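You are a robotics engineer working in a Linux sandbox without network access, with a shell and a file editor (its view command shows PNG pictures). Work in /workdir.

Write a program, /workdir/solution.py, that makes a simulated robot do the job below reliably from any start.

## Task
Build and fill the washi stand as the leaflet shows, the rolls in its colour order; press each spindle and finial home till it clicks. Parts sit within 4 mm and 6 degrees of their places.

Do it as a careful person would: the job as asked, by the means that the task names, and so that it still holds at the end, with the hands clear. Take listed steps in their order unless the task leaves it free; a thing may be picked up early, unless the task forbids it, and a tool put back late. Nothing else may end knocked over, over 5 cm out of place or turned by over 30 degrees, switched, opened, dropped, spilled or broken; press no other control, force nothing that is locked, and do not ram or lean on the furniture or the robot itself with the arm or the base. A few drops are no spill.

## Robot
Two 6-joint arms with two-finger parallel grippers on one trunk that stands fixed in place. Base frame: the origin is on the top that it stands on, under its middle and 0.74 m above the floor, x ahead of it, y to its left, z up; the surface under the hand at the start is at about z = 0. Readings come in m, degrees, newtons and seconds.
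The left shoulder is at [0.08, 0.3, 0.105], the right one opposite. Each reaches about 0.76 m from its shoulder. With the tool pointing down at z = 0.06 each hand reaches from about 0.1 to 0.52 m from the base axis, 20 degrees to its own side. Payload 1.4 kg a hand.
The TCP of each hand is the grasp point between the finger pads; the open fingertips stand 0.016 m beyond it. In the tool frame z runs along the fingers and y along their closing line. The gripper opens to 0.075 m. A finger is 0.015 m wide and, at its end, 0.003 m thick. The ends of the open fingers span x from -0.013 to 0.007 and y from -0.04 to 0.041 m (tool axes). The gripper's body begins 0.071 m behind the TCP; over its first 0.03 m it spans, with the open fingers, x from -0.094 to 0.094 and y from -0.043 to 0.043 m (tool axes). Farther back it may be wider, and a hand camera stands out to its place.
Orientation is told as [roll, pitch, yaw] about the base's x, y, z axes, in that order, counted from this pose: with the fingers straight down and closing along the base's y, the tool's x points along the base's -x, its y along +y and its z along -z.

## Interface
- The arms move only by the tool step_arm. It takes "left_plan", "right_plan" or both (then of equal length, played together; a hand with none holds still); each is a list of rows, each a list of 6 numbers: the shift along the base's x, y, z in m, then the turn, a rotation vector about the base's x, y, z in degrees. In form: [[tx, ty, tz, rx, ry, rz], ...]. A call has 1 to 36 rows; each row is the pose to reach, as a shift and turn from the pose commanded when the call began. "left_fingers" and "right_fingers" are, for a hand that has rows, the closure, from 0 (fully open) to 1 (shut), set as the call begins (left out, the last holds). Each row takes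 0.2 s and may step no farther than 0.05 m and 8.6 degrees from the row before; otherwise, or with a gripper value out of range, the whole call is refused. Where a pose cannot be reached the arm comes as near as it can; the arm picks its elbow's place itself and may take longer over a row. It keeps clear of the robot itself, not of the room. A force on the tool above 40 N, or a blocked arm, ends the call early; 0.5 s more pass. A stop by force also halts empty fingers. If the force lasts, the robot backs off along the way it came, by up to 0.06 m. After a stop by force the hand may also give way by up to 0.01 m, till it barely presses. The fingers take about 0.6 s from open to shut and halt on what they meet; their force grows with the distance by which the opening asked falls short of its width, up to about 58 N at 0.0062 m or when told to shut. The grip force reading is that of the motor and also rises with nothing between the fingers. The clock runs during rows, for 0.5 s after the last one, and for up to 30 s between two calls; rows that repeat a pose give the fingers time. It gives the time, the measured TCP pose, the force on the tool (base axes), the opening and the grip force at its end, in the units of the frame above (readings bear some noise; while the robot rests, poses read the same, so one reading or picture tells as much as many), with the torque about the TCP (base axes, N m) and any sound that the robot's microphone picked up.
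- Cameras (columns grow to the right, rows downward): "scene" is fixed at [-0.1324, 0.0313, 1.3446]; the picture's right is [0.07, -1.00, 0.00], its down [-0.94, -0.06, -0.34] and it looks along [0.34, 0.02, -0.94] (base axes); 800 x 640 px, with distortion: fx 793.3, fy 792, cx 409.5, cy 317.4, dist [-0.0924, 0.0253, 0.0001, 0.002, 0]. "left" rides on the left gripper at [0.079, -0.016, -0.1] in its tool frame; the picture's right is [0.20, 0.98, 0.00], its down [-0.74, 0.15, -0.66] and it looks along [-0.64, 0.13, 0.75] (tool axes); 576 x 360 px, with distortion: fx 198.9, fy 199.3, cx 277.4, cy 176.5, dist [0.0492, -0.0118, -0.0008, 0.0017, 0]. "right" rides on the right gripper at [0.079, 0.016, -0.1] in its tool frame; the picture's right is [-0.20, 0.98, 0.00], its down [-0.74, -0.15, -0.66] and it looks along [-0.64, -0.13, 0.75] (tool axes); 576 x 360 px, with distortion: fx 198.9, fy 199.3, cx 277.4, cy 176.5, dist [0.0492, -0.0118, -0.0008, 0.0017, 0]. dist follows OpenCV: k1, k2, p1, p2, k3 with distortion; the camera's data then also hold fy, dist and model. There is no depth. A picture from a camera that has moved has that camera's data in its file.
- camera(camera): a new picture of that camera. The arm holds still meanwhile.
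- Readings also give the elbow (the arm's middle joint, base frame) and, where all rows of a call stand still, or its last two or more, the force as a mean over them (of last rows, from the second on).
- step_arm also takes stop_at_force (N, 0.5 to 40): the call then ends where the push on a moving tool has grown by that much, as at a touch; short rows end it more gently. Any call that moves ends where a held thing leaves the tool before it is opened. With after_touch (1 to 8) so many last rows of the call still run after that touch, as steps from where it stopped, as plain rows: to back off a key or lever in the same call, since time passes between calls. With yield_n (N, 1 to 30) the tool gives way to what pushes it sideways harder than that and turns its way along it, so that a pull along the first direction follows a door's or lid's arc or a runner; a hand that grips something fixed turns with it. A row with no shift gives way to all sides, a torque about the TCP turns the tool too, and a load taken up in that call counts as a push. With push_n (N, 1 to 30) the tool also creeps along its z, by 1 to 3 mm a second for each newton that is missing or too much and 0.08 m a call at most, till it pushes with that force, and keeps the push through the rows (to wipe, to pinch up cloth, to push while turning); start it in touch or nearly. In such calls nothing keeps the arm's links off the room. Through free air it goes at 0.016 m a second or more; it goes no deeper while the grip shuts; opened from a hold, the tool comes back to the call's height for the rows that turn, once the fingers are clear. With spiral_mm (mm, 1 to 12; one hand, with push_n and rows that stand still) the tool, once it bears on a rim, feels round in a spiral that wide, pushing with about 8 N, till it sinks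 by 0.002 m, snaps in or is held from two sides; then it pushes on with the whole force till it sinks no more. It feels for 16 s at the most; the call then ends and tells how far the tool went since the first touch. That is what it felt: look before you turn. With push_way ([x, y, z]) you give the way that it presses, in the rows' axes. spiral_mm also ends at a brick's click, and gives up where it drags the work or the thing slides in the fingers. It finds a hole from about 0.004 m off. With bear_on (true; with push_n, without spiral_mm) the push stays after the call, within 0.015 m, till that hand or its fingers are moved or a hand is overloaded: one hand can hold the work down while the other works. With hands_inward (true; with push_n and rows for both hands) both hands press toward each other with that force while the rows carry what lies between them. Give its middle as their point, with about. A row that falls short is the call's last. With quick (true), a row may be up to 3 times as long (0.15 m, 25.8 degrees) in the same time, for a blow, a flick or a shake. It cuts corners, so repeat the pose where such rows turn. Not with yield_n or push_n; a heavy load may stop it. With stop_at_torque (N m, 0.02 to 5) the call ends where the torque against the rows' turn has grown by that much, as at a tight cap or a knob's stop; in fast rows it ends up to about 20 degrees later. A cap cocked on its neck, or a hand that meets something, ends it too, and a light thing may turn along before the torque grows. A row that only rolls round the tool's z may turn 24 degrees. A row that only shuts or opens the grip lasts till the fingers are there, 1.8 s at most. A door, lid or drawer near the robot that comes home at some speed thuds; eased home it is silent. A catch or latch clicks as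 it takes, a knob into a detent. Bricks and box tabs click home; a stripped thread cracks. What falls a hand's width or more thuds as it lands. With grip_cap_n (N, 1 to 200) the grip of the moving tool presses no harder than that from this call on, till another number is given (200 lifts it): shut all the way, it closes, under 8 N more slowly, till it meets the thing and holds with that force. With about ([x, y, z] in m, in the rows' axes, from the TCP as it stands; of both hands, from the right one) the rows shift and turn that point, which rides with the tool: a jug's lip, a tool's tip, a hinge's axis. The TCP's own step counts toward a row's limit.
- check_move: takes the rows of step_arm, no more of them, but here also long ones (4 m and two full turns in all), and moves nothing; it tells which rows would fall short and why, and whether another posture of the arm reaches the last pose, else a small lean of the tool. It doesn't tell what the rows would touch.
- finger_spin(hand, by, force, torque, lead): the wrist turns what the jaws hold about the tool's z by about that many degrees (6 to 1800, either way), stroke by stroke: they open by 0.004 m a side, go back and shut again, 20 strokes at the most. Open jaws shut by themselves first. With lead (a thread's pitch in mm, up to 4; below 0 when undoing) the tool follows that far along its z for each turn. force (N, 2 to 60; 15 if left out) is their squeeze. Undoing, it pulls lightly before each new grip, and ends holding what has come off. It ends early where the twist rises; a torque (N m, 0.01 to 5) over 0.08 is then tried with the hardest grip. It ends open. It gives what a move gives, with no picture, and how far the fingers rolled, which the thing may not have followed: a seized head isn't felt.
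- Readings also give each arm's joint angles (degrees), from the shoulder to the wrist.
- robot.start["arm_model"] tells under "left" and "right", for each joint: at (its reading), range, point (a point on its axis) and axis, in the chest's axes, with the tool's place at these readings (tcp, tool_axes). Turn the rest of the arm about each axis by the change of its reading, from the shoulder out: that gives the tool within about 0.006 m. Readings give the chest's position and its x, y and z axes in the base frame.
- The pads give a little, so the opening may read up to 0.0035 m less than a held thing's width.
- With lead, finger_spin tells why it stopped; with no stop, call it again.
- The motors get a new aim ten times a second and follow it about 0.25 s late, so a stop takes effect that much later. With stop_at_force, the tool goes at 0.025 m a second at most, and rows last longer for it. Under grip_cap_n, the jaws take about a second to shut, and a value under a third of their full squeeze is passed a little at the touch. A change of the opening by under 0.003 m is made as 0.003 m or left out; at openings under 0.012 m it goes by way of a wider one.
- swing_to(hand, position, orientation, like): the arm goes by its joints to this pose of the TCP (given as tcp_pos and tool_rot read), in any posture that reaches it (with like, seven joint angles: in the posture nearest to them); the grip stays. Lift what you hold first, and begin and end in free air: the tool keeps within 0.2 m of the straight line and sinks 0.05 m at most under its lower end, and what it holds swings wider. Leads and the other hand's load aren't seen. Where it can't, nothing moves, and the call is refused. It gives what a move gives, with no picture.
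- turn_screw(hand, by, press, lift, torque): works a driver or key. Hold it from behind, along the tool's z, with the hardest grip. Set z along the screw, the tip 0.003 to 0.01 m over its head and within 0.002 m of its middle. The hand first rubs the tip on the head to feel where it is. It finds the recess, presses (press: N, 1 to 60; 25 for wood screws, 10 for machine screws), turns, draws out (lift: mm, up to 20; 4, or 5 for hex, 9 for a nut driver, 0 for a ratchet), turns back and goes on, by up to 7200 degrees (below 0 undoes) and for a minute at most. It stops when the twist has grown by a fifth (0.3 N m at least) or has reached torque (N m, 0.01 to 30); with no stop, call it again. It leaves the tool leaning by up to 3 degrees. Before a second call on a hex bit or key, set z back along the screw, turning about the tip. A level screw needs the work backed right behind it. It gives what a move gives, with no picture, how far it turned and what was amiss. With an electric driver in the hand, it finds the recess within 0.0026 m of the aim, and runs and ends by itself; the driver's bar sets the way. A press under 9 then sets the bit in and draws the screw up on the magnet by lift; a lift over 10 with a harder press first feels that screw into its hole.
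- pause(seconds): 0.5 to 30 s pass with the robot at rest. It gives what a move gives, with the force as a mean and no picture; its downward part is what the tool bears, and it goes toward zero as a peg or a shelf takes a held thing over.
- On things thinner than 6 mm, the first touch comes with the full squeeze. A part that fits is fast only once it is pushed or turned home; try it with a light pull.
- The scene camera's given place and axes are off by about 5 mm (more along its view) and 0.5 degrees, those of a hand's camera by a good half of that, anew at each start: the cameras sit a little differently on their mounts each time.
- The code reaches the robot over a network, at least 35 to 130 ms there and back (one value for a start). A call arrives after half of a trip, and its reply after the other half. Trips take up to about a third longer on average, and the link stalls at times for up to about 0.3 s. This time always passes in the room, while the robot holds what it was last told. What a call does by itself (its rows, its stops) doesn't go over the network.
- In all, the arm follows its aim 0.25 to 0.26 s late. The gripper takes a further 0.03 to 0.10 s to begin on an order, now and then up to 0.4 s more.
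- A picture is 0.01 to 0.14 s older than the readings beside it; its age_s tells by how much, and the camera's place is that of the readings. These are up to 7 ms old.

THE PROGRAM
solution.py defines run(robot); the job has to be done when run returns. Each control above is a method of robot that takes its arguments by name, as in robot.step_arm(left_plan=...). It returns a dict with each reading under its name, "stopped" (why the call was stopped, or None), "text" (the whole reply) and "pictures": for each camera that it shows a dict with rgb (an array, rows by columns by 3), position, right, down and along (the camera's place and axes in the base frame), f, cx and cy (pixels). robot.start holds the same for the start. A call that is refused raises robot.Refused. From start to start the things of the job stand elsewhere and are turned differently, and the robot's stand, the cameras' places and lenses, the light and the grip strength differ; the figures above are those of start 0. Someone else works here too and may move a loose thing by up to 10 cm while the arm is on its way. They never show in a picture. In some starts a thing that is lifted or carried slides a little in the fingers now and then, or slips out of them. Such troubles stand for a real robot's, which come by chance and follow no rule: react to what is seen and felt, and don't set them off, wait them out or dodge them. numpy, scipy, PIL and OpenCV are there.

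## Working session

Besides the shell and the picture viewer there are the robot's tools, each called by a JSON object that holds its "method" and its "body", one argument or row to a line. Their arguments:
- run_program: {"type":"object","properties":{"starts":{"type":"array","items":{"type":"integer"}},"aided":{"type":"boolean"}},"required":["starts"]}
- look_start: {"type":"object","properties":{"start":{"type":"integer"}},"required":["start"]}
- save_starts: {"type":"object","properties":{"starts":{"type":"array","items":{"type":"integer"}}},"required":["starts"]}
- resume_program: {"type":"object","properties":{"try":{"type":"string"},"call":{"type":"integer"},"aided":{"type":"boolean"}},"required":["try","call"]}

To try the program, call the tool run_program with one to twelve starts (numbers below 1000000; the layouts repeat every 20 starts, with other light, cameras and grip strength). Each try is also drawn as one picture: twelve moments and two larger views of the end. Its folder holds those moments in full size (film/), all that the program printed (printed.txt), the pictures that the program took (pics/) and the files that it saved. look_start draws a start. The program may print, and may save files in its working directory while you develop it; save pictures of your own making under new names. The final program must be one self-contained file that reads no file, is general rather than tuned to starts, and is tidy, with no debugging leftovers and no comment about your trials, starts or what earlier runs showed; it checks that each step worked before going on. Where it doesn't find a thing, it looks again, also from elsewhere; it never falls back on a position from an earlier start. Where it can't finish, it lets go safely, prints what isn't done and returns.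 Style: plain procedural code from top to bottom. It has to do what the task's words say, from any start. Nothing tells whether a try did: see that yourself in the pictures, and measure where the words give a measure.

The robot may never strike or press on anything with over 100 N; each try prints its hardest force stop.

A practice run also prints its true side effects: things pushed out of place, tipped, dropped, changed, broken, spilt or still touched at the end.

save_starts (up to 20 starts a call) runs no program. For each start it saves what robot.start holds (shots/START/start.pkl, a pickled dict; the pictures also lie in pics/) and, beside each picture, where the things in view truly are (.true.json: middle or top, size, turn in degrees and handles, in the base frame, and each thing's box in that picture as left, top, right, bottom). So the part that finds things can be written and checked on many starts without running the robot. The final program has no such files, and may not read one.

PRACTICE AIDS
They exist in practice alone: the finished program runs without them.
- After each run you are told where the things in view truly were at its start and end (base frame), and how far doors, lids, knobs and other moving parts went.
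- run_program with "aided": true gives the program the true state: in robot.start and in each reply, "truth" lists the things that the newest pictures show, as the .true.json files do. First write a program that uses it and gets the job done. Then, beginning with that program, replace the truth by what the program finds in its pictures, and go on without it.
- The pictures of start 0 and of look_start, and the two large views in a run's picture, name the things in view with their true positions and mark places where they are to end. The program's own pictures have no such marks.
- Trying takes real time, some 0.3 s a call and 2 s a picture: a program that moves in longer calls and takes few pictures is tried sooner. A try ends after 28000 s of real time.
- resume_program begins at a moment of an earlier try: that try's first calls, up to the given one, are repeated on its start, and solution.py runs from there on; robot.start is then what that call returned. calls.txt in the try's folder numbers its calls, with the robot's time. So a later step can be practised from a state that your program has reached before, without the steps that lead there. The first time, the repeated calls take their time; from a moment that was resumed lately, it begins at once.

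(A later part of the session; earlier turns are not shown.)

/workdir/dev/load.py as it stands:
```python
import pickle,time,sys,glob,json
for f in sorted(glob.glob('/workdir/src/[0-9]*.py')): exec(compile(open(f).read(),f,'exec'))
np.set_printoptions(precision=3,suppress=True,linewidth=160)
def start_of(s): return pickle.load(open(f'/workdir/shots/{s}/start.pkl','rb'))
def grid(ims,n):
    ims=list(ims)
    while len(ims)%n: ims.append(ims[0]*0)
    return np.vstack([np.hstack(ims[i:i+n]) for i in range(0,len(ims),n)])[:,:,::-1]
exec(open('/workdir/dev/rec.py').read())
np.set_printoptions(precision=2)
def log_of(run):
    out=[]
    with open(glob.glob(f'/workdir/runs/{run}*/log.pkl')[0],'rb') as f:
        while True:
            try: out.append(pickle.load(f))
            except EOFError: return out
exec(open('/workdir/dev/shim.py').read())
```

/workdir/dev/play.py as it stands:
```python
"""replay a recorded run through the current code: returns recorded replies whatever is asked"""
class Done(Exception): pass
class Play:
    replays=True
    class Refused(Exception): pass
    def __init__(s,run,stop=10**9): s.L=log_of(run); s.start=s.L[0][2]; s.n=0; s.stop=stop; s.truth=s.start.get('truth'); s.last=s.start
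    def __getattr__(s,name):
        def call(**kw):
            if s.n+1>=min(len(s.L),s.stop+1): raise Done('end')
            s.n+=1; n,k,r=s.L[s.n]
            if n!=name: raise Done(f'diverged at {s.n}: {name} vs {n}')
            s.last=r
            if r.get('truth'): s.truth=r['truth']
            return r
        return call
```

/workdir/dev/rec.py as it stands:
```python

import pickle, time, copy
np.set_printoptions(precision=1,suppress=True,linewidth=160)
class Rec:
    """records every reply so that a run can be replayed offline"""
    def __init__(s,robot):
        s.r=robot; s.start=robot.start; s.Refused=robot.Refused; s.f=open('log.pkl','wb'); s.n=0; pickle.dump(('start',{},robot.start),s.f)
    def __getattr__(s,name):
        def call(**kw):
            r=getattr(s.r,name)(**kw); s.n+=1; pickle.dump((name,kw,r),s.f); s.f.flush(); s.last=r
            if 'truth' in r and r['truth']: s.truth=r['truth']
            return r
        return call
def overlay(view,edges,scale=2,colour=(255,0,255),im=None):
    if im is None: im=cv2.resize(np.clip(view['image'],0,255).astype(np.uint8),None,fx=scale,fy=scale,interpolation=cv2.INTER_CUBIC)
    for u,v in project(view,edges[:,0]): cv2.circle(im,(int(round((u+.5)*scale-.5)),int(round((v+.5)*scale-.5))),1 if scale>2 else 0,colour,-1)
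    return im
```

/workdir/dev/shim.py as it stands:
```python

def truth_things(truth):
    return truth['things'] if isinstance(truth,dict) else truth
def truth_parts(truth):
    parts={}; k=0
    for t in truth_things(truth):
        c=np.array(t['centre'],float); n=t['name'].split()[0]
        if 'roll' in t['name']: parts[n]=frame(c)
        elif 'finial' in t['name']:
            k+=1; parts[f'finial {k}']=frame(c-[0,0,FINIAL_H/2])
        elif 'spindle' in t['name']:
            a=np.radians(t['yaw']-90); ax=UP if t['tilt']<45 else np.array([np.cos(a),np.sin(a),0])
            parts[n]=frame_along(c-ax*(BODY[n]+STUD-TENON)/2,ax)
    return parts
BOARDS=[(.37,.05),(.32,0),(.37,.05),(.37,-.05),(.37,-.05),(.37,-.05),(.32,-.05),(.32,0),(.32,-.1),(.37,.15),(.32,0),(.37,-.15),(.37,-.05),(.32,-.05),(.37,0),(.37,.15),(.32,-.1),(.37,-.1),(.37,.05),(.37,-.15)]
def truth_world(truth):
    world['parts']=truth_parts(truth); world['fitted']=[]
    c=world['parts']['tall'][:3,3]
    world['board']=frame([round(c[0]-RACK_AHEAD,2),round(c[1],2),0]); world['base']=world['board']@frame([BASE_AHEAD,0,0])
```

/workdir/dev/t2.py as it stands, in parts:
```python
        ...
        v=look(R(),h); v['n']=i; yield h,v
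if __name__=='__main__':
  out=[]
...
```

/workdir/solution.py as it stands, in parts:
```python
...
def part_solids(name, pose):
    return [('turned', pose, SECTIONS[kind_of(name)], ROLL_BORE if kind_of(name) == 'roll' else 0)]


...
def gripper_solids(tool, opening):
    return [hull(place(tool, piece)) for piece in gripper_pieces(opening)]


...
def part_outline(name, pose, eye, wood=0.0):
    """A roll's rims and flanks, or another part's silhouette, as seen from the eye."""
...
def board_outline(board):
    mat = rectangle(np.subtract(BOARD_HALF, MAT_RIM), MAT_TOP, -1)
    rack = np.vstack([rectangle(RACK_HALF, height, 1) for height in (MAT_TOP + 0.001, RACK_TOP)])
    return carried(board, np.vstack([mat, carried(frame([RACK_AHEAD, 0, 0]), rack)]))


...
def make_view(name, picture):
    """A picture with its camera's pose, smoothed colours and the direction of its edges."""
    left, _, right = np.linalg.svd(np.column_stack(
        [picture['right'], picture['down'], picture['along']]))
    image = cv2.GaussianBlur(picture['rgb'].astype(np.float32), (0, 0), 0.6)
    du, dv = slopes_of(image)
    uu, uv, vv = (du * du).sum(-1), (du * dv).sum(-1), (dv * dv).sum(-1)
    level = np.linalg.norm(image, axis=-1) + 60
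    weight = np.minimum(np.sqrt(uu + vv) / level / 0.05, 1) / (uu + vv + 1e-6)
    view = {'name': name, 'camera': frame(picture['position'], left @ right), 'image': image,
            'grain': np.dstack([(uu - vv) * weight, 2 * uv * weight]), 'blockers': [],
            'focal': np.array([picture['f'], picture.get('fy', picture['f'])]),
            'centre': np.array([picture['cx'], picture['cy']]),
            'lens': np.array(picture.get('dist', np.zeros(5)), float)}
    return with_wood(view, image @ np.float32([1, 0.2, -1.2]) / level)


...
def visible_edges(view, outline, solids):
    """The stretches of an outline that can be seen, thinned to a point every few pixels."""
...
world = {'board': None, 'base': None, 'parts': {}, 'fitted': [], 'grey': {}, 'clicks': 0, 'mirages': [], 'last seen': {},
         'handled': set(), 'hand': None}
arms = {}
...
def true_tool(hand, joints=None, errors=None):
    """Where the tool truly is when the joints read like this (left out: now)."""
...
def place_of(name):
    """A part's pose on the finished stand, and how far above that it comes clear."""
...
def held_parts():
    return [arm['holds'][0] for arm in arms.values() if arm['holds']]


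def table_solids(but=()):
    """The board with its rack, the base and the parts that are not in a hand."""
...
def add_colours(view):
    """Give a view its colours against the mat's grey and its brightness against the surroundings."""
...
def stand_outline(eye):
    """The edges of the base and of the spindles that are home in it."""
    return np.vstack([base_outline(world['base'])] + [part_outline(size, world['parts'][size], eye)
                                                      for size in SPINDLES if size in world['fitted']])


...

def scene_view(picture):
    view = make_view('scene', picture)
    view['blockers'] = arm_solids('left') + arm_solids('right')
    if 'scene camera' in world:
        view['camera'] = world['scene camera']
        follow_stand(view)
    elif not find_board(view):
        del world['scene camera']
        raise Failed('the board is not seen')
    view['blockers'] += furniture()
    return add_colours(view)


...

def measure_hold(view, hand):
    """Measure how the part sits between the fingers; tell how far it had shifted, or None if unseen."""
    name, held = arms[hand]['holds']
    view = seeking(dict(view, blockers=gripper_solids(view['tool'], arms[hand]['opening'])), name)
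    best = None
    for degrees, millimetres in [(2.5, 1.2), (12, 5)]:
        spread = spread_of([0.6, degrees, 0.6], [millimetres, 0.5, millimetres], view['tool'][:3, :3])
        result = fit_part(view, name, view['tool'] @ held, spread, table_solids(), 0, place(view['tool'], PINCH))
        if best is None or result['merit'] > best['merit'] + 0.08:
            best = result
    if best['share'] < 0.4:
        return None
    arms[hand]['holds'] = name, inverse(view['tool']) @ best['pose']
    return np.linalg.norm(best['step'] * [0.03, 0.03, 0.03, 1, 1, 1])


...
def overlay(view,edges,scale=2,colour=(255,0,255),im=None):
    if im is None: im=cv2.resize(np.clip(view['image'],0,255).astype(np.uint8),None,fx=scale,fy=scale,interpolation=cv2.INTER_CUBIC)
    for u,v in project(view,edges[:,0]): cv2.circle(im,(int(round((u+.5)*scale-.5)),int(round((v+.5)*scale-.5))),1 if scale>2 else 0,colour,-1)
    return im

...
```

{"method": "run_program", "body": {
  "starts": [0,17],
  "aided": true
}}

```text
start 0: the program ran to its end; ended at 482 s after 349 calls; force stops 0; side effects: none; picture: runs/008_start0/film.png
truly, at the start (base frame, m): pink washi roll middle [0.393, 0.138, 0.015], turned 109.0 degrees; red washi roll middle [0.471, 0.395, 0.013], turned 11.0 degrees; orange washi roll middle [0.357, -0.281, 0.015], turned 11.0 degrees; yellow washi roll middle [0.27, 0.222, 0.015], turned 132.0 degrees; green washi roll middle [0.494, -0.128, 0.015], turned -5.0 degrees; teal washi roll middle [0.398, -0.024, 0.015], turned -98.0 degrees; blue washi roll middle [0.196, 0.231, 0.012], turned -16.0 degrees; purple washi roll middle [0.171, -0.037, 0.008], turned -93.0 degrees; black washi roll middle [0.273, -0.295, 0.013], turned 31.0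 degrees; white washi roll middle [0.459, 0.241, 0.015], turned -8.0 degrees; short beech spindle middle [0.433, -0.133, 0.02], turned -89.0 degrees; walnut finial middle [0.237, 0.409, 0.012], turned -144.0 degrees; medium beech spindle middle [0.375, 0.254, 0.02], turned -164.0 degrees; walnut finial middle [0.109, -0.116, 0.012], turned 28.0 degrees; tall beech spindle middle [0.475, 0.05, 0.06], turned 90.0 degrees; walnut finial middle [0.37, -0.111, 0.019], turned 83.0 degrees
truly, at the end (base frame, m): pink washi roll middle [0.295, 0.128, 0.037], turned 146.0 degrees; red washi roll middle [0.295, 0.129, 0.052], turned -100.0 degrees; orange washi roll middle [0.294, 0.049, 0.037], turned 94.0 degrees; yellow washi roll middle [0.294, 0.049, 0.052], turned 110.0 degrees; green washi roll middle [0.294, 0.049, 0.067], turned 12.0 degrees; teal washi roll middle [0.294, -0.028, 0.037], turned 140.0 degrees; blue washi roll middle [0.196, 0.231, 0.012], turned -16.0 degrees; purple washi roll middle [0.171, -0.037, 0.008], turned -93.0 degrees; black washi roll middle [0.273, -0.295, 0.013], turned 31.0 degrees; white washi roll middle [0.459, 0.241, 0.015], turned -8.0 degrees; short beech spindle middle [0.295, 0.128, 0.044], turned 152.0 degrees; walnut finial middle [0.237, 0.409, 0.012], turned -144.0 degrees; medium beech spindle middle [0.295, 0.05, 0.051], turned 170.0 degrees; walnut finial middle [0.109, -0.116, 0.012], turned 28.0 degrees; tall beech spindle middle [0.295, -0.028, 0.066], turned 61.0 degrees; walnut finial middle [0.37, -0.111, 0.019], turned 83.0 degrees
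mm stand 281/0.75 
[312]    hold 115 m0.88/0.88 s0.77 shift 0.6
[316]   lower 1 OK off [ 1.6  1.2 -0. ] aside [0. 0.] F [-4.1 -3.8 -2.1]
[319]    look r 587/0.68 0.2d 0.7mm stand 271/0.69 
[319]    in place green True 129 m0.87 [-0.4 -0.1 -1. ] c0.67
[319] DONE green t 
[319]  plan teal 0.90 right at [386.2 -26.2  14.5] ax [0.0, -0.0, 1.0] lean -20 w43 o59 
[321]    look r 671/0.79 0.4d 3.8mm stand 288/0.84 
[321]    spot right  ['teal'] missing ['finial 1']
[321]  plan teal 0.90 right at [386.5 -26.3  14.6] ax [-0.0, 0.0, 1.0] lean -20 w43 o59 
[323]    look r 658/0.85 0.4d 3.0mm stand 267/0.92 
[323]    refit 93 m0.98 c0.99 [-0.1 -0.   0.2]
[328]   gripped teal 0.0418 off [ 0.3 -0.1  0.6]
[331]    look r 536/0.85 0.5d 2.4mm stand 222/0.89 
[331]    hold 139 m0.85/0.86 s0.78 shift 1.5
[338]   lower 1 CAUGHT off [ 0.6 -0.5  6.4] aside [0. 0.] F [-1.  -0.1  0.1]
[340]    look r 532/0.87 0.5d 1.7mm stand 235/0.87 
[340]    hold 137 m0.79/0.79 s0.66 shift 2.8
[345]   lower 1 OK off [0.  0.7 3.1] aside [0. 0.] F [-1.   1.3  3.5]
[348]    look r 570/0.85 0.5d 1.5mm stand 244/0.87 
[348]    in place teal True 54 m0.89 [-0.7 -0.6 -0.2] c0.86
[348] DONE teal t 
[348]  plan blue 1.02 left at [189.5 234.6  10.6] ax [-0.15, 0.02, 0.99] lean 15 w43 o59 
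[349] blue: the left arm has no clear way
[349]  plan blue 1.02 left at [189.5 234.6  10.6] ax [-0.15, 0.02, 0.99] lean 15 w43 o59 
[349] blue: the left arm has no clear way
[349]  plan blue 1.02 left at [189.5 234.6  10.6] ax [-0.15, 0.02, 0.99] lean 15 w43 o59 
[349] blue: the left arm has no clear way
[349]  plan blue 1.02 left at [189.5 234.6  10.6] ax [-0.15, 0.02, 0.99] lean 15 w43 o59 
[349] blue: the left arm has no clear way
[349]  plan blue 1.02 left at [189.5 234.6  10.6] ax [-0.15, 0.02, 0.99] lean 15 w43 o59 
[349] blue: the left arm has no clear way
[349]  plan blue 1.02 left at [189.5 234.6  10.6] ax [-0.15, 0.02, 0.99] lean 15 w43 o59 
[349] blue: the left arm has no clear way
[349]  plan blue 1.02 left at [189.5 234.6  10.6] ax [-0.15, 0.02, 0.99] lean 15 w43 o59 
[349] blue: the left arm has no clear way
[349]  plan blue 1.02 left at [189.5 234.6  10.6] ax [-0.15, 0.02, 0.99] lean 15 w43 o59 
[349] blue: the left arm has no clear way
[349] Stopped: blue could not be put in its place. Not done: blue, purple, black, white, finial 1, finial 2, finial 3
[349] cpu {'fit': 24, 'fit_resting': 18, 'spot_parts': 26, 'route': 13, 'settle_view': 5, 'look': 10, 'best_take': 6, 'plan_move': 22, 'add_part': 74} 87

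start 17: the program ran to its end; ended at 132 s after 74 calls; force stops 0; side effects: none; picture: runs/008_start17/film.png
truly, at the start (base frame, m): pink washi roll middle [0.374, -0.235, 0.015], turned 87.0 degrees; red washi roll middle [0.258, 0.237, 0.015], turned -8.0 degrees; orange washi roll middle [0.203, -0.299, 0.013], turned 165.0 degrees; yellow washi roll middle [0.441, 0.254, 0.012], turned -32.0 degrees; green washi roll middle [0.461, -0.313, 0.015], turned -41.0 degrees; teal washi roll middle [0.493, 0.122, 0.015], turned 43.0 degrees; blue washi roll middle [0.205, 0.003, 0.013], turned 24.0 degrees; purple washi roll middle [0.441, -0.468, 0.008], turned -24.0 degrees; black washi roll middle [0.332, -0.363, 0.015], turned 169.0 degrees; white washi roll middle [0.345, 0.124, 0.015], turned -72.0 degrees; short beech spindle middle [0.363, 0.004, 0.02], turned 148.0 degrees; walnut finial middle [0.506, 0.213, 0.019], turned 118.0 degrees; medium beech spindle middle [0.417, -0.152, 0.02], turned -172.0 degrees; walnut finial middle [0.205, -0.389, 0.017], turned -84.0 degrees; tall beech spindle middle [0.475, -0.1, 0.06], turned 90.0 degrees; walnut finial middle [0.498, -0.248, 0.019], turned 168.0 degrees
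truly, at the end (base frame, m): pink washi roll middle [0.374, -0.235, 0.015], turned 87.0 degrees; red washi roll middle [0.258, 0.237, 0.015], turned -8.0 degrees; orange washi roll middle [0.203, -0.299, 0.013], turned 165.0 degrees; yellow washi roll middle [0.441, 0.254, 0.012], turned -32.0 degrees; green washi roll middle [0.461, -0.313, 0.015], turned -41.0 degrees; teal washi roll middle [0.493, 0.122, 0.015], turned 43.0 degrees; blue washi roll middle [0.205, 0.003, 0.013], turned 24.0 degrees; purple washi roll middle [0.441, -0.468, 0.008], turned -24.0 degrees; black washi roll middle [0.332, -0.363, 0.015], turned 169.0 degrees; white washi roll middle [0.345, 0.124, 0.015], turned -72.0 degrees; short beech spindle middle [0.295, -0.022, 0.044], turned 59.0 degrees; walnut finial middle [0.506, 0.213, 0.019], turned 118.0 degrees; medium beech spindle middle [0.413, -0.153, 0.02], turned -171.0 degrees; walnut finial middle [0.205, -0.389, 0.017], turned -84.0 degrees; tall beech spindle middle [0.475, -0.1, 0.06], turned 90.0 degrees; walnut finial middle [0.498, -0.248, 0.019], turned 168.0 degrees
2d 0.5mm stand 220/0.86 
[38]    in place short True 61 m0.90 [ 0.3 -0.4  0.9] c0.98
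[44]   gripped short 0.0243 off [0.3 0.  1.2]
[46]   HEARD snap None ['add_part', 'press']
[47]   press True lever 0.003 h 0.3 F [ 1.3 -0.4 11.9] after [-2.2  2.5  0.3]
[50]    look l 514/0.77 0.2d 1.0mm stand 218/0.85 
[50]    in place short True 62 m0.91 [0.1 0.2 0.1] c0.97
[50] DONE short t 
[50]  plan medium -1.00
[53]    look r 587/0.75 5.1d 5.7mm stand 218/0.85 
[55]    look r 650/0.81 0.2d 4.3mm stand 218/0.85 
[57]    look r 708/0.76 0.4d 3.1mm stand 218/0.85 
[59]    look r 337/0.79 0.3d 2.5mm stand 0/0.00 
[59]    spot right  ['green', 'tall', 'finial 2'] missing ['medium']
[59]  plan medium -1.00
[59] medium: no grip on it is within reach
[59]  plan medium -1.00
[61]    look r 331/0.81 0.2d 1.1mm stand 0/0.00 
[61]    spot right  ['green', 'tall', 'finial 2'] missing ['medium']
[61]  plan medium -1.00
[61] medium: no grip on it is within reach
[61]  plan medium -1.00
[63]    look r 326/0.79 0.1d 0.2mm stand 0/0.00 
[63]    spot right  ['green', 'tall', 'finial 2'] missing ['medium']
[63]  plan medium -1.00
[63] medium: no grip on it is within reach
[63]  plan medium -1.00
[65]    look r 336/0.77 0.1d 0.5mm stand 0/0.00 
[65]    spot right  ['green', 'tall', 'finial 2'] missing ['medium']
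[65]  plan medium -1.00
[65] medium: no grip on it is within reach
[65]  plan medium -1.00
[67]    look r 328/0.78 0.2d 0.8mm stand 0/0.00 
[67]    spot right  ['green', 'tall', 'finial 2'] missing ['medium']
[67]  plan medium -1.00
[67] medium: no grip on it is within reach
[67]  plan medium -1.00
[69]    look r 332/0.80 0.1d 0.8mm stand 0/0.00 
[69]    spot right  ['green', 'tall', 'finial 2'] missing ['medium']
[69]  plan medium -1.00
[69] medium: no grip on it is within reach
[69]  plan medium -1.00
[71]    look r 338/0.79 0.1d 0.3mm stand 0/0.00 
[71]    spot right  ['green', 'tall', 'finial 2'] missing ['medium']
[71]  plan medium -1.00
[71] medium: no grip on it is within reach
[71]  plan medium -1.00
[73]    look r 337/0.79 0.1d 0.1mm stand 0/0.00 
[73]    spot right  ['green', 'tall', 'finial 2'] missing ['medium']
[73]  plan medium -1.00
[73] medium: no grip on it is within reach
[73] Stopped: medium could not be put in its place. Not done: medium, tall, pink, red, orange, yellow, green, teal, blue, purple, black, white, finial 1, finial 2, finial 3
[74] cpu {'fit': 19, 'fit_resting': 18, 'spot_parts': 26, 'best_take': 4, 'plan_move': 17, 'look': 3, 'add_part': 44} 54
```

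```bash
cd /workdir; grep -v -E '   look|   refit|   spot (left|right)' runs/008_start0/printed.txt | cut -c1-140 | head -95; echo; head -24 runs/008_start17/printed.txt | cut -c1-170
```

```text
[0]    spot scene  14 missing ['red', 'finial 3']
[3]    spot scene  ['red'] missing ['finial 3']
[11]  plan short 0.66 right at [ 419.4 -135.9   19.7] ax [0.88, -0.47, -0.0] lean 100 w25 o41 RELAY
[13]  plan short 0.66 right at [ 419.2 -135.    20.1] ax [0.88, -0.47, 0.01] lean 100 w25 o41 RELAY
[15]  plan short 0.98 right at [ 396.3 -225.2   20.1] ax [-0.8, 0.6, 0.0] lean -45 w25 o41 
[17]  plan short 0.98 right at [ 395.1 -223.1   20.2] ax [-0.81, 0.59, -0.0] lean -45 w25 o41 
[26]   gripped short 0.024 off [-0.2  0.5  0.8]
[29]    hold 32 m0.79/0.79 s0.97 shift 1.4
[36]    hold 35 m0.70/0.63 s0.91 shift 0.4
[44]   lower 7 CAUGHT off [-1.1  0.1 13.8] aside [0. 0.] F [-1.  -0.2 -0.8]
[46]    hold 35 m0.70/0.69 s0.91 shift 0.2
[48]   lower 7 CAUGHT off [-0.6 -0.3 13.6] aside [0. 0.] F [-3.8 -2.  -1.7]
[51]    hold 35 m0.74/0.74 s0.94 shift 0.1
[61]   lower 7 OK off [ 0.9 -0.9  8.3] aside [ 0.9 -1.1] F [1.  0.4 1.2]
[62]   lower 2 OK off [ 0.9 -0.1  2.8] aside [0. 0.] F [0.9 1.4 0.8]
[73]    in place short True 61 m0.85 [ 0.3 -0.   0.6] c0.98
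[76]   gripped short 0.0241 off [ 1.  -0.8  0.2]
[78]   HEARD snap None ['add_part', 'press']
[79]   press True lever 0.003 h 0.2 F [-0.8  0.  11.8] after [ 2.7 -2.6  1.2]
[82]    in place short True 61 m0.85 [0.1 0.1 0. ] c0.98
[82] DONE short t 
[82]  plan medium 0.99 left at [368.8 252.6  19.7] ax [-0.25, 0.97, 0.0] lean 50 w25 o41 
[84]  plan medium 0.99 left at [364.9 251.4  20. ] ax [-0.24, 0.97, -0.0] lean 50 w25 o41 
[90]   gripped medium 0.0241 off [-0.6 -0.5 -0.5]
[93]    hold 84 m0.74/0.76 s0.95 shift 1.9
[100]    hold 79 m0.74/0.73 s0.92 shift 0.5
[106]   lower 7 CAUGHT off [ 0.5 -1.2 13.6] aside [0. 0.] F [-1.8  2.2 -0.7]
[108]    hold 84 m0.73/0.73 s0.93 shift 0.3
[112]   lower 7 OK off [ 1.2 -0.9  8.8] aside [0. 0.] F [ 1.5 -1.9  2.7]
[113]   lower 2 OK off [ 0.5 -1.6  3.1] aside [0. 0.] F [ 1.2 -1.9  1.8]
[117]    in place medium True 66 m0.89 [0.1 0.  0.5] c0.97
[121]   gripped medium 0.0241 off [ 0.5 -0.  -0.9]
[124]   HEARD snap None ['add_part', 'press']
[125]   press True lever 0.005 h 0.9 F [-1.5 -0.8 17.9] after [ 0.  -1.   0.2]
[128]    in place medium True 63 m0.88 [ 0.2  0.  -0. ] c0.98
[128] DONE medium t 
[128]  plan tall 0.98 right at [457.2 -18.3  35.8] ax [-0.02, -1.0, 0.0] lean -50 w25 o41 
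[131]  plan tall 1.04 right at [465.   48.3  60.1] ax [-0.0, 0.0, 1.0] lean 45 w25 o41 
[133]  plan tall 1.04 right at [464.5  45.6  60.7] ax [0.01, 0.01, 1.0] lean 45 w25 o41 
[140]   gripped tall 0.0241 off [-0.  -0.3  0.5]
[143]    hold 103 m0.81/0.81 s0.87 shift 1.2
[146]    hold 102 m0.80/0.79 s0.94 shift 0.2
[153]   lower 7 OK off [ 0.3 -0.2 10.7] aside [0. 0.] F [ 0.  -1.1  0.9]
[154]   lower 2 OK off [0.5 0.1 1.4] aside [0. 0.] F [-0.3 -0.4  2.1]
[159]    in place tall True 86 m0.81 [ 0.5 -0.   0.7] c0.98
[164]   gripped tall 0.0241 off [0.9 0.2 1.3]
[167]   HEARD snap None ['add_part', 'press']
[168]   press True lever 0.003 h 0.7 F [-0.9  0.5 17.2] after [-0.1  1.1  0.7]
[171]    in place tall True 79 m0.85 [ 0.6 -0.1 -0.4] c0.95
[171] DONE tall t 
[171]  plan pink 0.85 right at [383.2 136.   14.5] ax [0.0, -0.0, 1.0] lean 35 w43 o59 
[174]  plan pink 0.83 right at [384.  136.2  14.5] ax [-0.01, -0.0, 1.0] lean 35 w43 o59 
[180]   gripped pink 0.0424 off [ 1.2 -1.6 -0.2]
[183]    hold 112 m0.89/0.88 s0.71 shift 1.9
[187]   lower 24 CAUGHT off [-0.6  1.  31.4] aside [0. 0.] F [-0.2  0.  -0.3]
[189]    hold 112 m0.82/0.83 s0.71 shift 0.4
[192]   lower 24 CAUGHT off [-0.6 -0.2 34.8] aside [0. 0.] F [-0.9 -0.6 -0.8]
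[194]    hold 110 m0.85/0.83 s0.70 shift 0.1
[196]   lower 24 CAUGHT off [-0.6  0.  37.1] aside [0. 0.] F [-1.1 -3.7 -1.5]
[197] pink: it catches on the spindle
[199]    hold 110 m0.87/0.87 s0.74 shift 1.9
[204]  plan pink 0.90 right at [160.   68.1   7.5] ax [0.0, 0.0, 1.0] lean 35 w43 o59 
[206]  plan pink 0.84 right at [160.3  64.5   7.2] ax [-0.0, 0.0, 1.0] lean 35 w43 o59 
[211]   gripped pink 0.0421 off [-0.5 -1.   0.1]
[214]    hold 112 m0.84/0.84 s0.63 shift 2.5
[220]   lower 3 OK off [0.1 0.6 3. ] aside [0. 0.] F [ 0.4 -0.1  0.7]
[223]    in place pink True 91 m0.73 [ 0.  -0.2 -0.1] c0.40
[223] DONE pink t 
[223]  plan red 0.99 left at [466.8 392.   12.9] ax [-0.02, 0.27, 0.96] lean 15 w43 o59 
[226]  plan red 0.99 left at [467.7 392.4  12.7] ax [0.01, 0.27, 0.96] lean 15 w43 o59 
[233]   gripped red 0.0415 off [-0.5 -0.7 -1.5]
[236]    hold 121 m0.84/0.85 s0.80 shift 1.4
[240]   lower 1 OK off [0.7 0.4 0.8] aside [0. 0.] F [ 1.2 -1.3  2.2]
[243]    in place red True 131 m0.91 [-0.4  1.1 -0.3] c0.79
[243] DONE red t 
[243]  plan orange 0.90 right at [ 340.3 -283.3   14.6] ax [-0.0, 0.0, 1.0] lean -20 w43 o59 
[246]  plan orange 0.90 right at [ 341.  -282.4   16.5] ax [0.03, -0.11, 0.99] lean 45 w43 o59 
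[252]   gripped orange 0.0421 off [0.5 0.9 0.6]
[255]    hold 111 m0.92/0.96 s0.60 shift 2.6
[259]   lower 1 OK off [-0.5  0.4  2. ] aside [0. 0.] F [-0.5 -0.6 -0.1]
[262]    in place orange True 100 m0.85 [ 0.2 -1.  -0.8] c0.76
[262] DONE orange t 
[262]  plan yellow 0.93 right at [262.5 222.   14.7] ax [0.01, 0.0, 1.0] lean 50 w43 o59 
[264]  plan yellow 0.87 right at [262.5 221.9  14.4] ax [0.0, 0.0, 1.0] lean 50 w43 o59 
[270]   gripped yellow 0.0417 off [-1.1 -1.6 -1.1]
[273]    hold 112 m0.83/0.83 s0.95 shift 3.3
[275]    hold 114 m0.81/0.80 s0.94 shift 0.5
[279]   lower 24 CAUGHT off [ 0.6 -2.2 32.9] aside [0. 0.] F [-0.2 -0.6 -0.8]
[281]    hold 73 m0.73/0.84 s0.89 shift 2.8
[289]   lower 1 OK off [0.6 0.5 2.2] aside [0. 0.] F [-0.2 -0.3 -0.7]
[292]    in place yellow True 126 m0.85 [ 0.3 -0.6 -0.9] c0.61
[292] DONE yellow t 
[292]  plan green 0.90 right at [ 481.2 -130.3   14.5] ax [-0.0, 0.0, 1.0] lean -20 w43 o59 
[294]  plan green 0.93 right at [ 481.2 -131.1   14.6] ax [0.0, 0.0, 1.0] lean 40 w43 o59 
[299]   gripped green 0.0426 off [ 0.4 -0.2  1.9]

[0]    spot scene  12 missing ['green', 'purple', 'finial 2', 'finial 3']
[3]    spot scene  ['green', 'purple', 'finial 2', 'finial 3'] missing []
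[3]  plan short 0.96 left at [356.5   8.4  19.7] ax [0.46, 0.89, -0.0] lean -55 w25 o41 
[5]    look l 522/0.77 3.4d 13.4mm stand 229/0.96 
[7]    look l 594/0.80 0.5d 4.2mm stand 229/0.96 
[9]    look l 594/0.81 0.2d 2.5mm stand 229/0.96 
[11]    look l 549/0.77 0.5d 3.6mm stand 157/0.89 
[11]    spot left  ['short', 'white'] missing []
[11]  plan short 0.96 left at [356.1   8.2  20. ] ax [0.47, 0.88, -0.01] lean -50 w25 o41 
[13]    look l 450/0.73 0.2d 1.4mm stand 126/0.88 
[13]    refit 26 m0.75 c0.92 [-0.5 -0.4  0.1]
[19]   gripped short 0.024 off [ 0.5 -0.6  1.4]
[22]    look l 588/0.79 0.3d 2.6mm stand 187/0.97 
[22]    hold 33 m0.81/0.82 s0.94 shift 1.2
[29]    look l 568/0.78 0.2d 1.9mm stand 204/0.99 
[29]    hold 33 m0.75/0.74 s0.88 shift 0.2
[33]   lower 7 OK off [-0.7 -1.3  9.3] aside [0. 0.] F [-0.1  0.2  1.3]
[34]   lower 2 OK off [-0.3 -1.3  3.4] aside [0. 0.] F [0.2 0.5 0.2]
[38]    look l 529/0.76 0.2d 0.5mm stand 220/0.86 
[38]    in place short True 61 m0.90 [ 0.3 -0.4  0.9] c0.98
[44]   gripped short 0.0243 off [0.3 0.  1.2]
[46]   HEARD snap None ['add_part', 'press']
[47]   press True lever 0.003 h 0.3 F [ 1.3 -0.4 11.9] after [-2.2  2.5  0.3]
[50]    look l 514/0.77 0.2d 1.0mm stand 218/0.85 
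```

```bash
cd /workdir && cp solution.py /tmp/sol008.py && cat > dev/rp.py <<'EOF'
"""replay a run with the solution that made it; keeps the state at the measure_hold / chosen calls"""
import sys,io,contextlib,glob,pickle,copy
sys.path.insert(0,'/workdir/dev')
def replay(sol,run,stop,hooks=None,quiet=True):
    G={}; exec(compile(open(sol).read(),sol,'exec'),G)
    def log_of(run):
        out=[]
        with open(glob.glob(f'/workdir/runs/{run}*/log.pkl')[0],'rb') as f:
            while True:
                try: out.append(pickle.load(f))
                except EOFError: return out
    G['log_of']=log_of; exec(open('/workdir/dev/play.py').read(),G)
    robot=G['Play'](run,stop)
    for name,h in (hooks or {}).items():
        def mk(f,h):
            def g(*a,**k):
                r=f(*a,**k); h(G,robot.n,r,*a); return r
            return g
        G[name]=mk(G[name],h)
    with contextlib.redirect_stdout(io.StringIO()) if quiet else contextlib.nullcontext():
        try: G['run'](robot)
        except G['Done'] as e: G['why']=str(e)
    return G
if __name__=='__main__':
    # usage: rp.py sol run stop  -> /tmp/state_<run>.pkl with every look's view and state
    S={}
    def keep(G,n,r,*a):
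        v=a[0] if isinstance(a[0],dict) else r
        S[n]=({k:x for k,x in v.items() if k in ('name','camera','blockers','focal','centre','lens','tool','settled')},copy.deepcopy(G['world']),copy.deepcopy(G['arms']))
    def keep2(G,n,r,*a): S[n]=(None,copy.deepcopy(G['world']),copy.deepcopy(G['arms']))
    G=replay(sys.argv[1],sys.argv[2],int(sys.argv[3]),{'look':keep,'measure_hold':keep,'step':keep2,'scene_view':lambda G,n,r,*a:keep(G,n,r,r)}); print(G.get('why'))
    pickle.dump(S,open(f'/tmp/state_{sys.argv[2]}.pkl','wb'))
EOF
cat >> dev/load.py <<'EOF'
_L={}
def state(run,n):
    """the program's knowledge just after call n of a run (needs dev/rp.py or the run's own state.pkl); gives the view if it was a picture"""
    if run not in _L:
        import os
        p=f'/workdir/runs/{run}/state.pkl'
        if os.path.exists(p):
            S={}
            with open(p,'rb') as f:
                while True:
                    try: k,x=pickle.load(f); S[k]=x
                    except EOFError: break
        else: S=pickle.load(open(f'/tmp/state_{run}.pkl','rb'))
        _L[run]=log_of(run),S
    L,S=_L[run]; v,w,a=copy.deepcopy(S[n]); world.clear(); world.update(w); arms.clear(); arms.update(a)
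    if v is None: return None
    view=make_view(v['name'],L[n][2]['pictures'][v['name']]); view.update(v); return add_colours(view)
def drawn(v,scale=2,names=None):
    eye=v['camera'][:3,3]
    im=overlay(v,visible_edges(v,np.vstack([board_outline(world['board']),stand_outline(eye)]),table_solids()),scale,(0,255,0))
    for n,P in world['parts'].items():
        if n not in held_parts() and n not in world['fitted']:
            im=overlay(v,visible_edges(v,part_outline(n,P,eye),table_solids()),scale,(0,255,255),im)
    a=arms.get(v['name'])
    if a and a['holds']:
        n,H=a['holds']; P=v['tool']@H
        im=overlay(v,visible_edges(dict(v,blockers=gripper_solids(v['tool'],a['opening'])),part_outline(n,P,eye),part_solids(n,P)),scale,(255,0,255),im)
    return im
EOF
export OMP_NUM_THREADS=1 OPENBLAS_NUM_THREADS=1; (python3 dev/rp.py /tmp/sol008.py 008_start0 400 & python3 dev/rp.py /tmp/sol008.py 008_start17 60; wait)
cat > /tmp/a.py <<'EOF'
exec(open('/workdir/dev/load.py').read())
R='008_start0'
for n in list(range(183,197))+list(range(275,290))+list(range(331,346)):
    v=state(R,n); h='right'
    if arms[h]['holds']:
        name,H=arms[h]['holds']; T=true_tool(h)@H
        print(n,'look' if v else '    ',name,(T[:3,3]-place_of(name)[0][:3,3])*1000,np.degrees(T[:2,2]).round(1),arms[h]['force'])
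ims=[drawn(state(R,n),3)[240:720,600:1110] for n in (189,281)]
cv2.imwrite('v/a.png',grid(ims,2))
EOF
python3 /tmp/a.py
```

```text
end
None
183 look pink [ 2.35 -0.28 60.21] [0.2 0.6] [1.5 1.3 0.1]
184      pink [-0.71 -0.48 45.32] [ 0. -0.] [1.6 0.6 0.1]
185      pink [-0.22 -0.45 45.33] [-0.  -0.1] [0.3 0.7 0.3]
186      pink [ 0.2   2.06 29.21] [-0.4 -0.8] [0.3 1.5 1.2]
187      pink [-0.56  0.96 31.39] [-0.1 -0.4] [-0.2  0.  -0.3]
188      pink [-0.03  0.39 49.96] [ 0.1 -0.1] [ 0.2  0.4 -1.2]
189 look pink [ 0.38  0.59 46.91] [0.3 0.4] [ 0.2  0.4 -1.2]
190      pink [ 0.06 -0.4  44.71] [0.1 0.1] [-0.1  1.8  0.8]
191      pink [ 0.41  0.53 29.71] [-0.3 -0.7] [0.4 2.4 0.6]
192      pink [-0.65 -0.21 34.79] [ 0.1 -0.2] [-0.9 -0.6 -0.8]
193      pink [ 0.4   0.43 46.84] [ 0.1 -0.2] [ 0.2  0.1 -1.1]
194 look pink [ 0.48  0.36 44.7 ] [ 0.1 -0. ] [ 0.2  0.1 -1.1]
195      pink [ 0.    0.36 30.95] [-0.3 -0.7] [ 0.1  0.2 -0.1]
196      pink [-0.59  0.02 37.06] [-0.2 -0.2] [-1.1 -3.7 -1.5]
275 look yellow [-1.42 -1.08 57.66] [0.1 0.5] [ 1.4  1.2 -0.3]
276      yellow [ 2.2  -0.42 47.97] [-0.4 -0.8] [0.1 0.4 0.6]
277      yellow [ 0.94 -0.19 43.54] [-0.1 -0.1] [ 0.1 -0.6  0.6]
278      yellow [ 1.22 -0.59 32.07] [-0.5 -0.4] [-0.5  0.2  4.2]
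279      yellow [ 0.61 -2.17 32.94] [-0.1  0.2] [-0.2 -0.6 -0.8]
280      yellow [ 1.04 -0.55 47.03] [0.1 0.7] [ 0.6 -0.5 -3. ]
281 look yellow [ 3.4  -0.06 46.15] [-0.1  1.1] [ 0.6 -0.5 -3. ]
282      yellow [ 1.37  1.33 46.35] [-0. -0.] [ 1.   1.6 -0.5]
283      yellow [-1.39 -0.47 43.35] [0.2 0.2] [0.6 1.  1.2]
284      yellow [-1.46 -0.43 44.22] [ 0.3 -0.2] [ 0.8  0.8 -0.4]
285      yellow [-0.49  0.77 45.15] [ 0.1 -0.5] [-1.  -2.  -0.8]
286      yellow [ 0.56  1.04 46.07] [-0.2 -0.5] [-0.1  0.2  0.6]
287      yellow [-0.55 -0.43 43.29] [-0.  0.] [-0.6 -0.8  0.2]
288      yellow [ 0.56  0.35 25.08] [-0.  0.] [-0.5  0.1  1.2]
289      yellow [0.64 0.52 2.22] [-0.2 -0.1] [-0.2 -0.3 -0.7]
331 look teal [  0.52   1.1  104.27] [0.  0.3] [-1.1 -0.7 -0.6]
332      teal [ 1.02  0.05 89.53] [-0.2  0.6] [-0.2  2.5  0.4]
333      teal [ 0.51 -0.16 89.85] [0.1 0. ] [2.4 5.4 1.7]
334      teal [-0.14  0.72 70.68] [-0.3 -0.3] [ 0.5  1.1 -0.3]
335      teal [ 0.03 -0.06 51.76] [-0.3 -0.2] [0.4 0.3 0.3]
336      teal [ 0.22  0.47 29.08] [-0.4 -0.1] [0.2 0.1 0.1]
337      teal [ 0.4  -0.13  5.87] [-0.1  0.2] [-0.6  0.6  4.9]
338      teal [ 0.58 -0.55  6.37] [-0.1  0.3] [-1.  -0.1  0.1]
339      teal [-1.55 -2.06 91.69] [0.6 0.9] [-0.2  0.  -0.4]
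340 look teal [-2.78 -2.18 87.11] [0.7 0.5] [-0.2  0.  -0.4]
341      teal [-0.17  0.93 89.45] [ 0.5 -0.2] [-0.9 -0.4  0.5]
342      teal [ 1.06  0.55 71.88] [-0.2 -0.3] [-0.1  1.   0.7]
343      teal [-0.45 -0.4  50.86] [-0.3 -0.1] [ 0.1 -0.8  0.5]
344      teal [ 0.25 -0.06 29.18] [ 0.1 -0.3] [-0.8  0.1  0.4]
345      teal [0.03 0.69 3.13] [-0.1 -0. ] [-1.   1.3  3.5]
```

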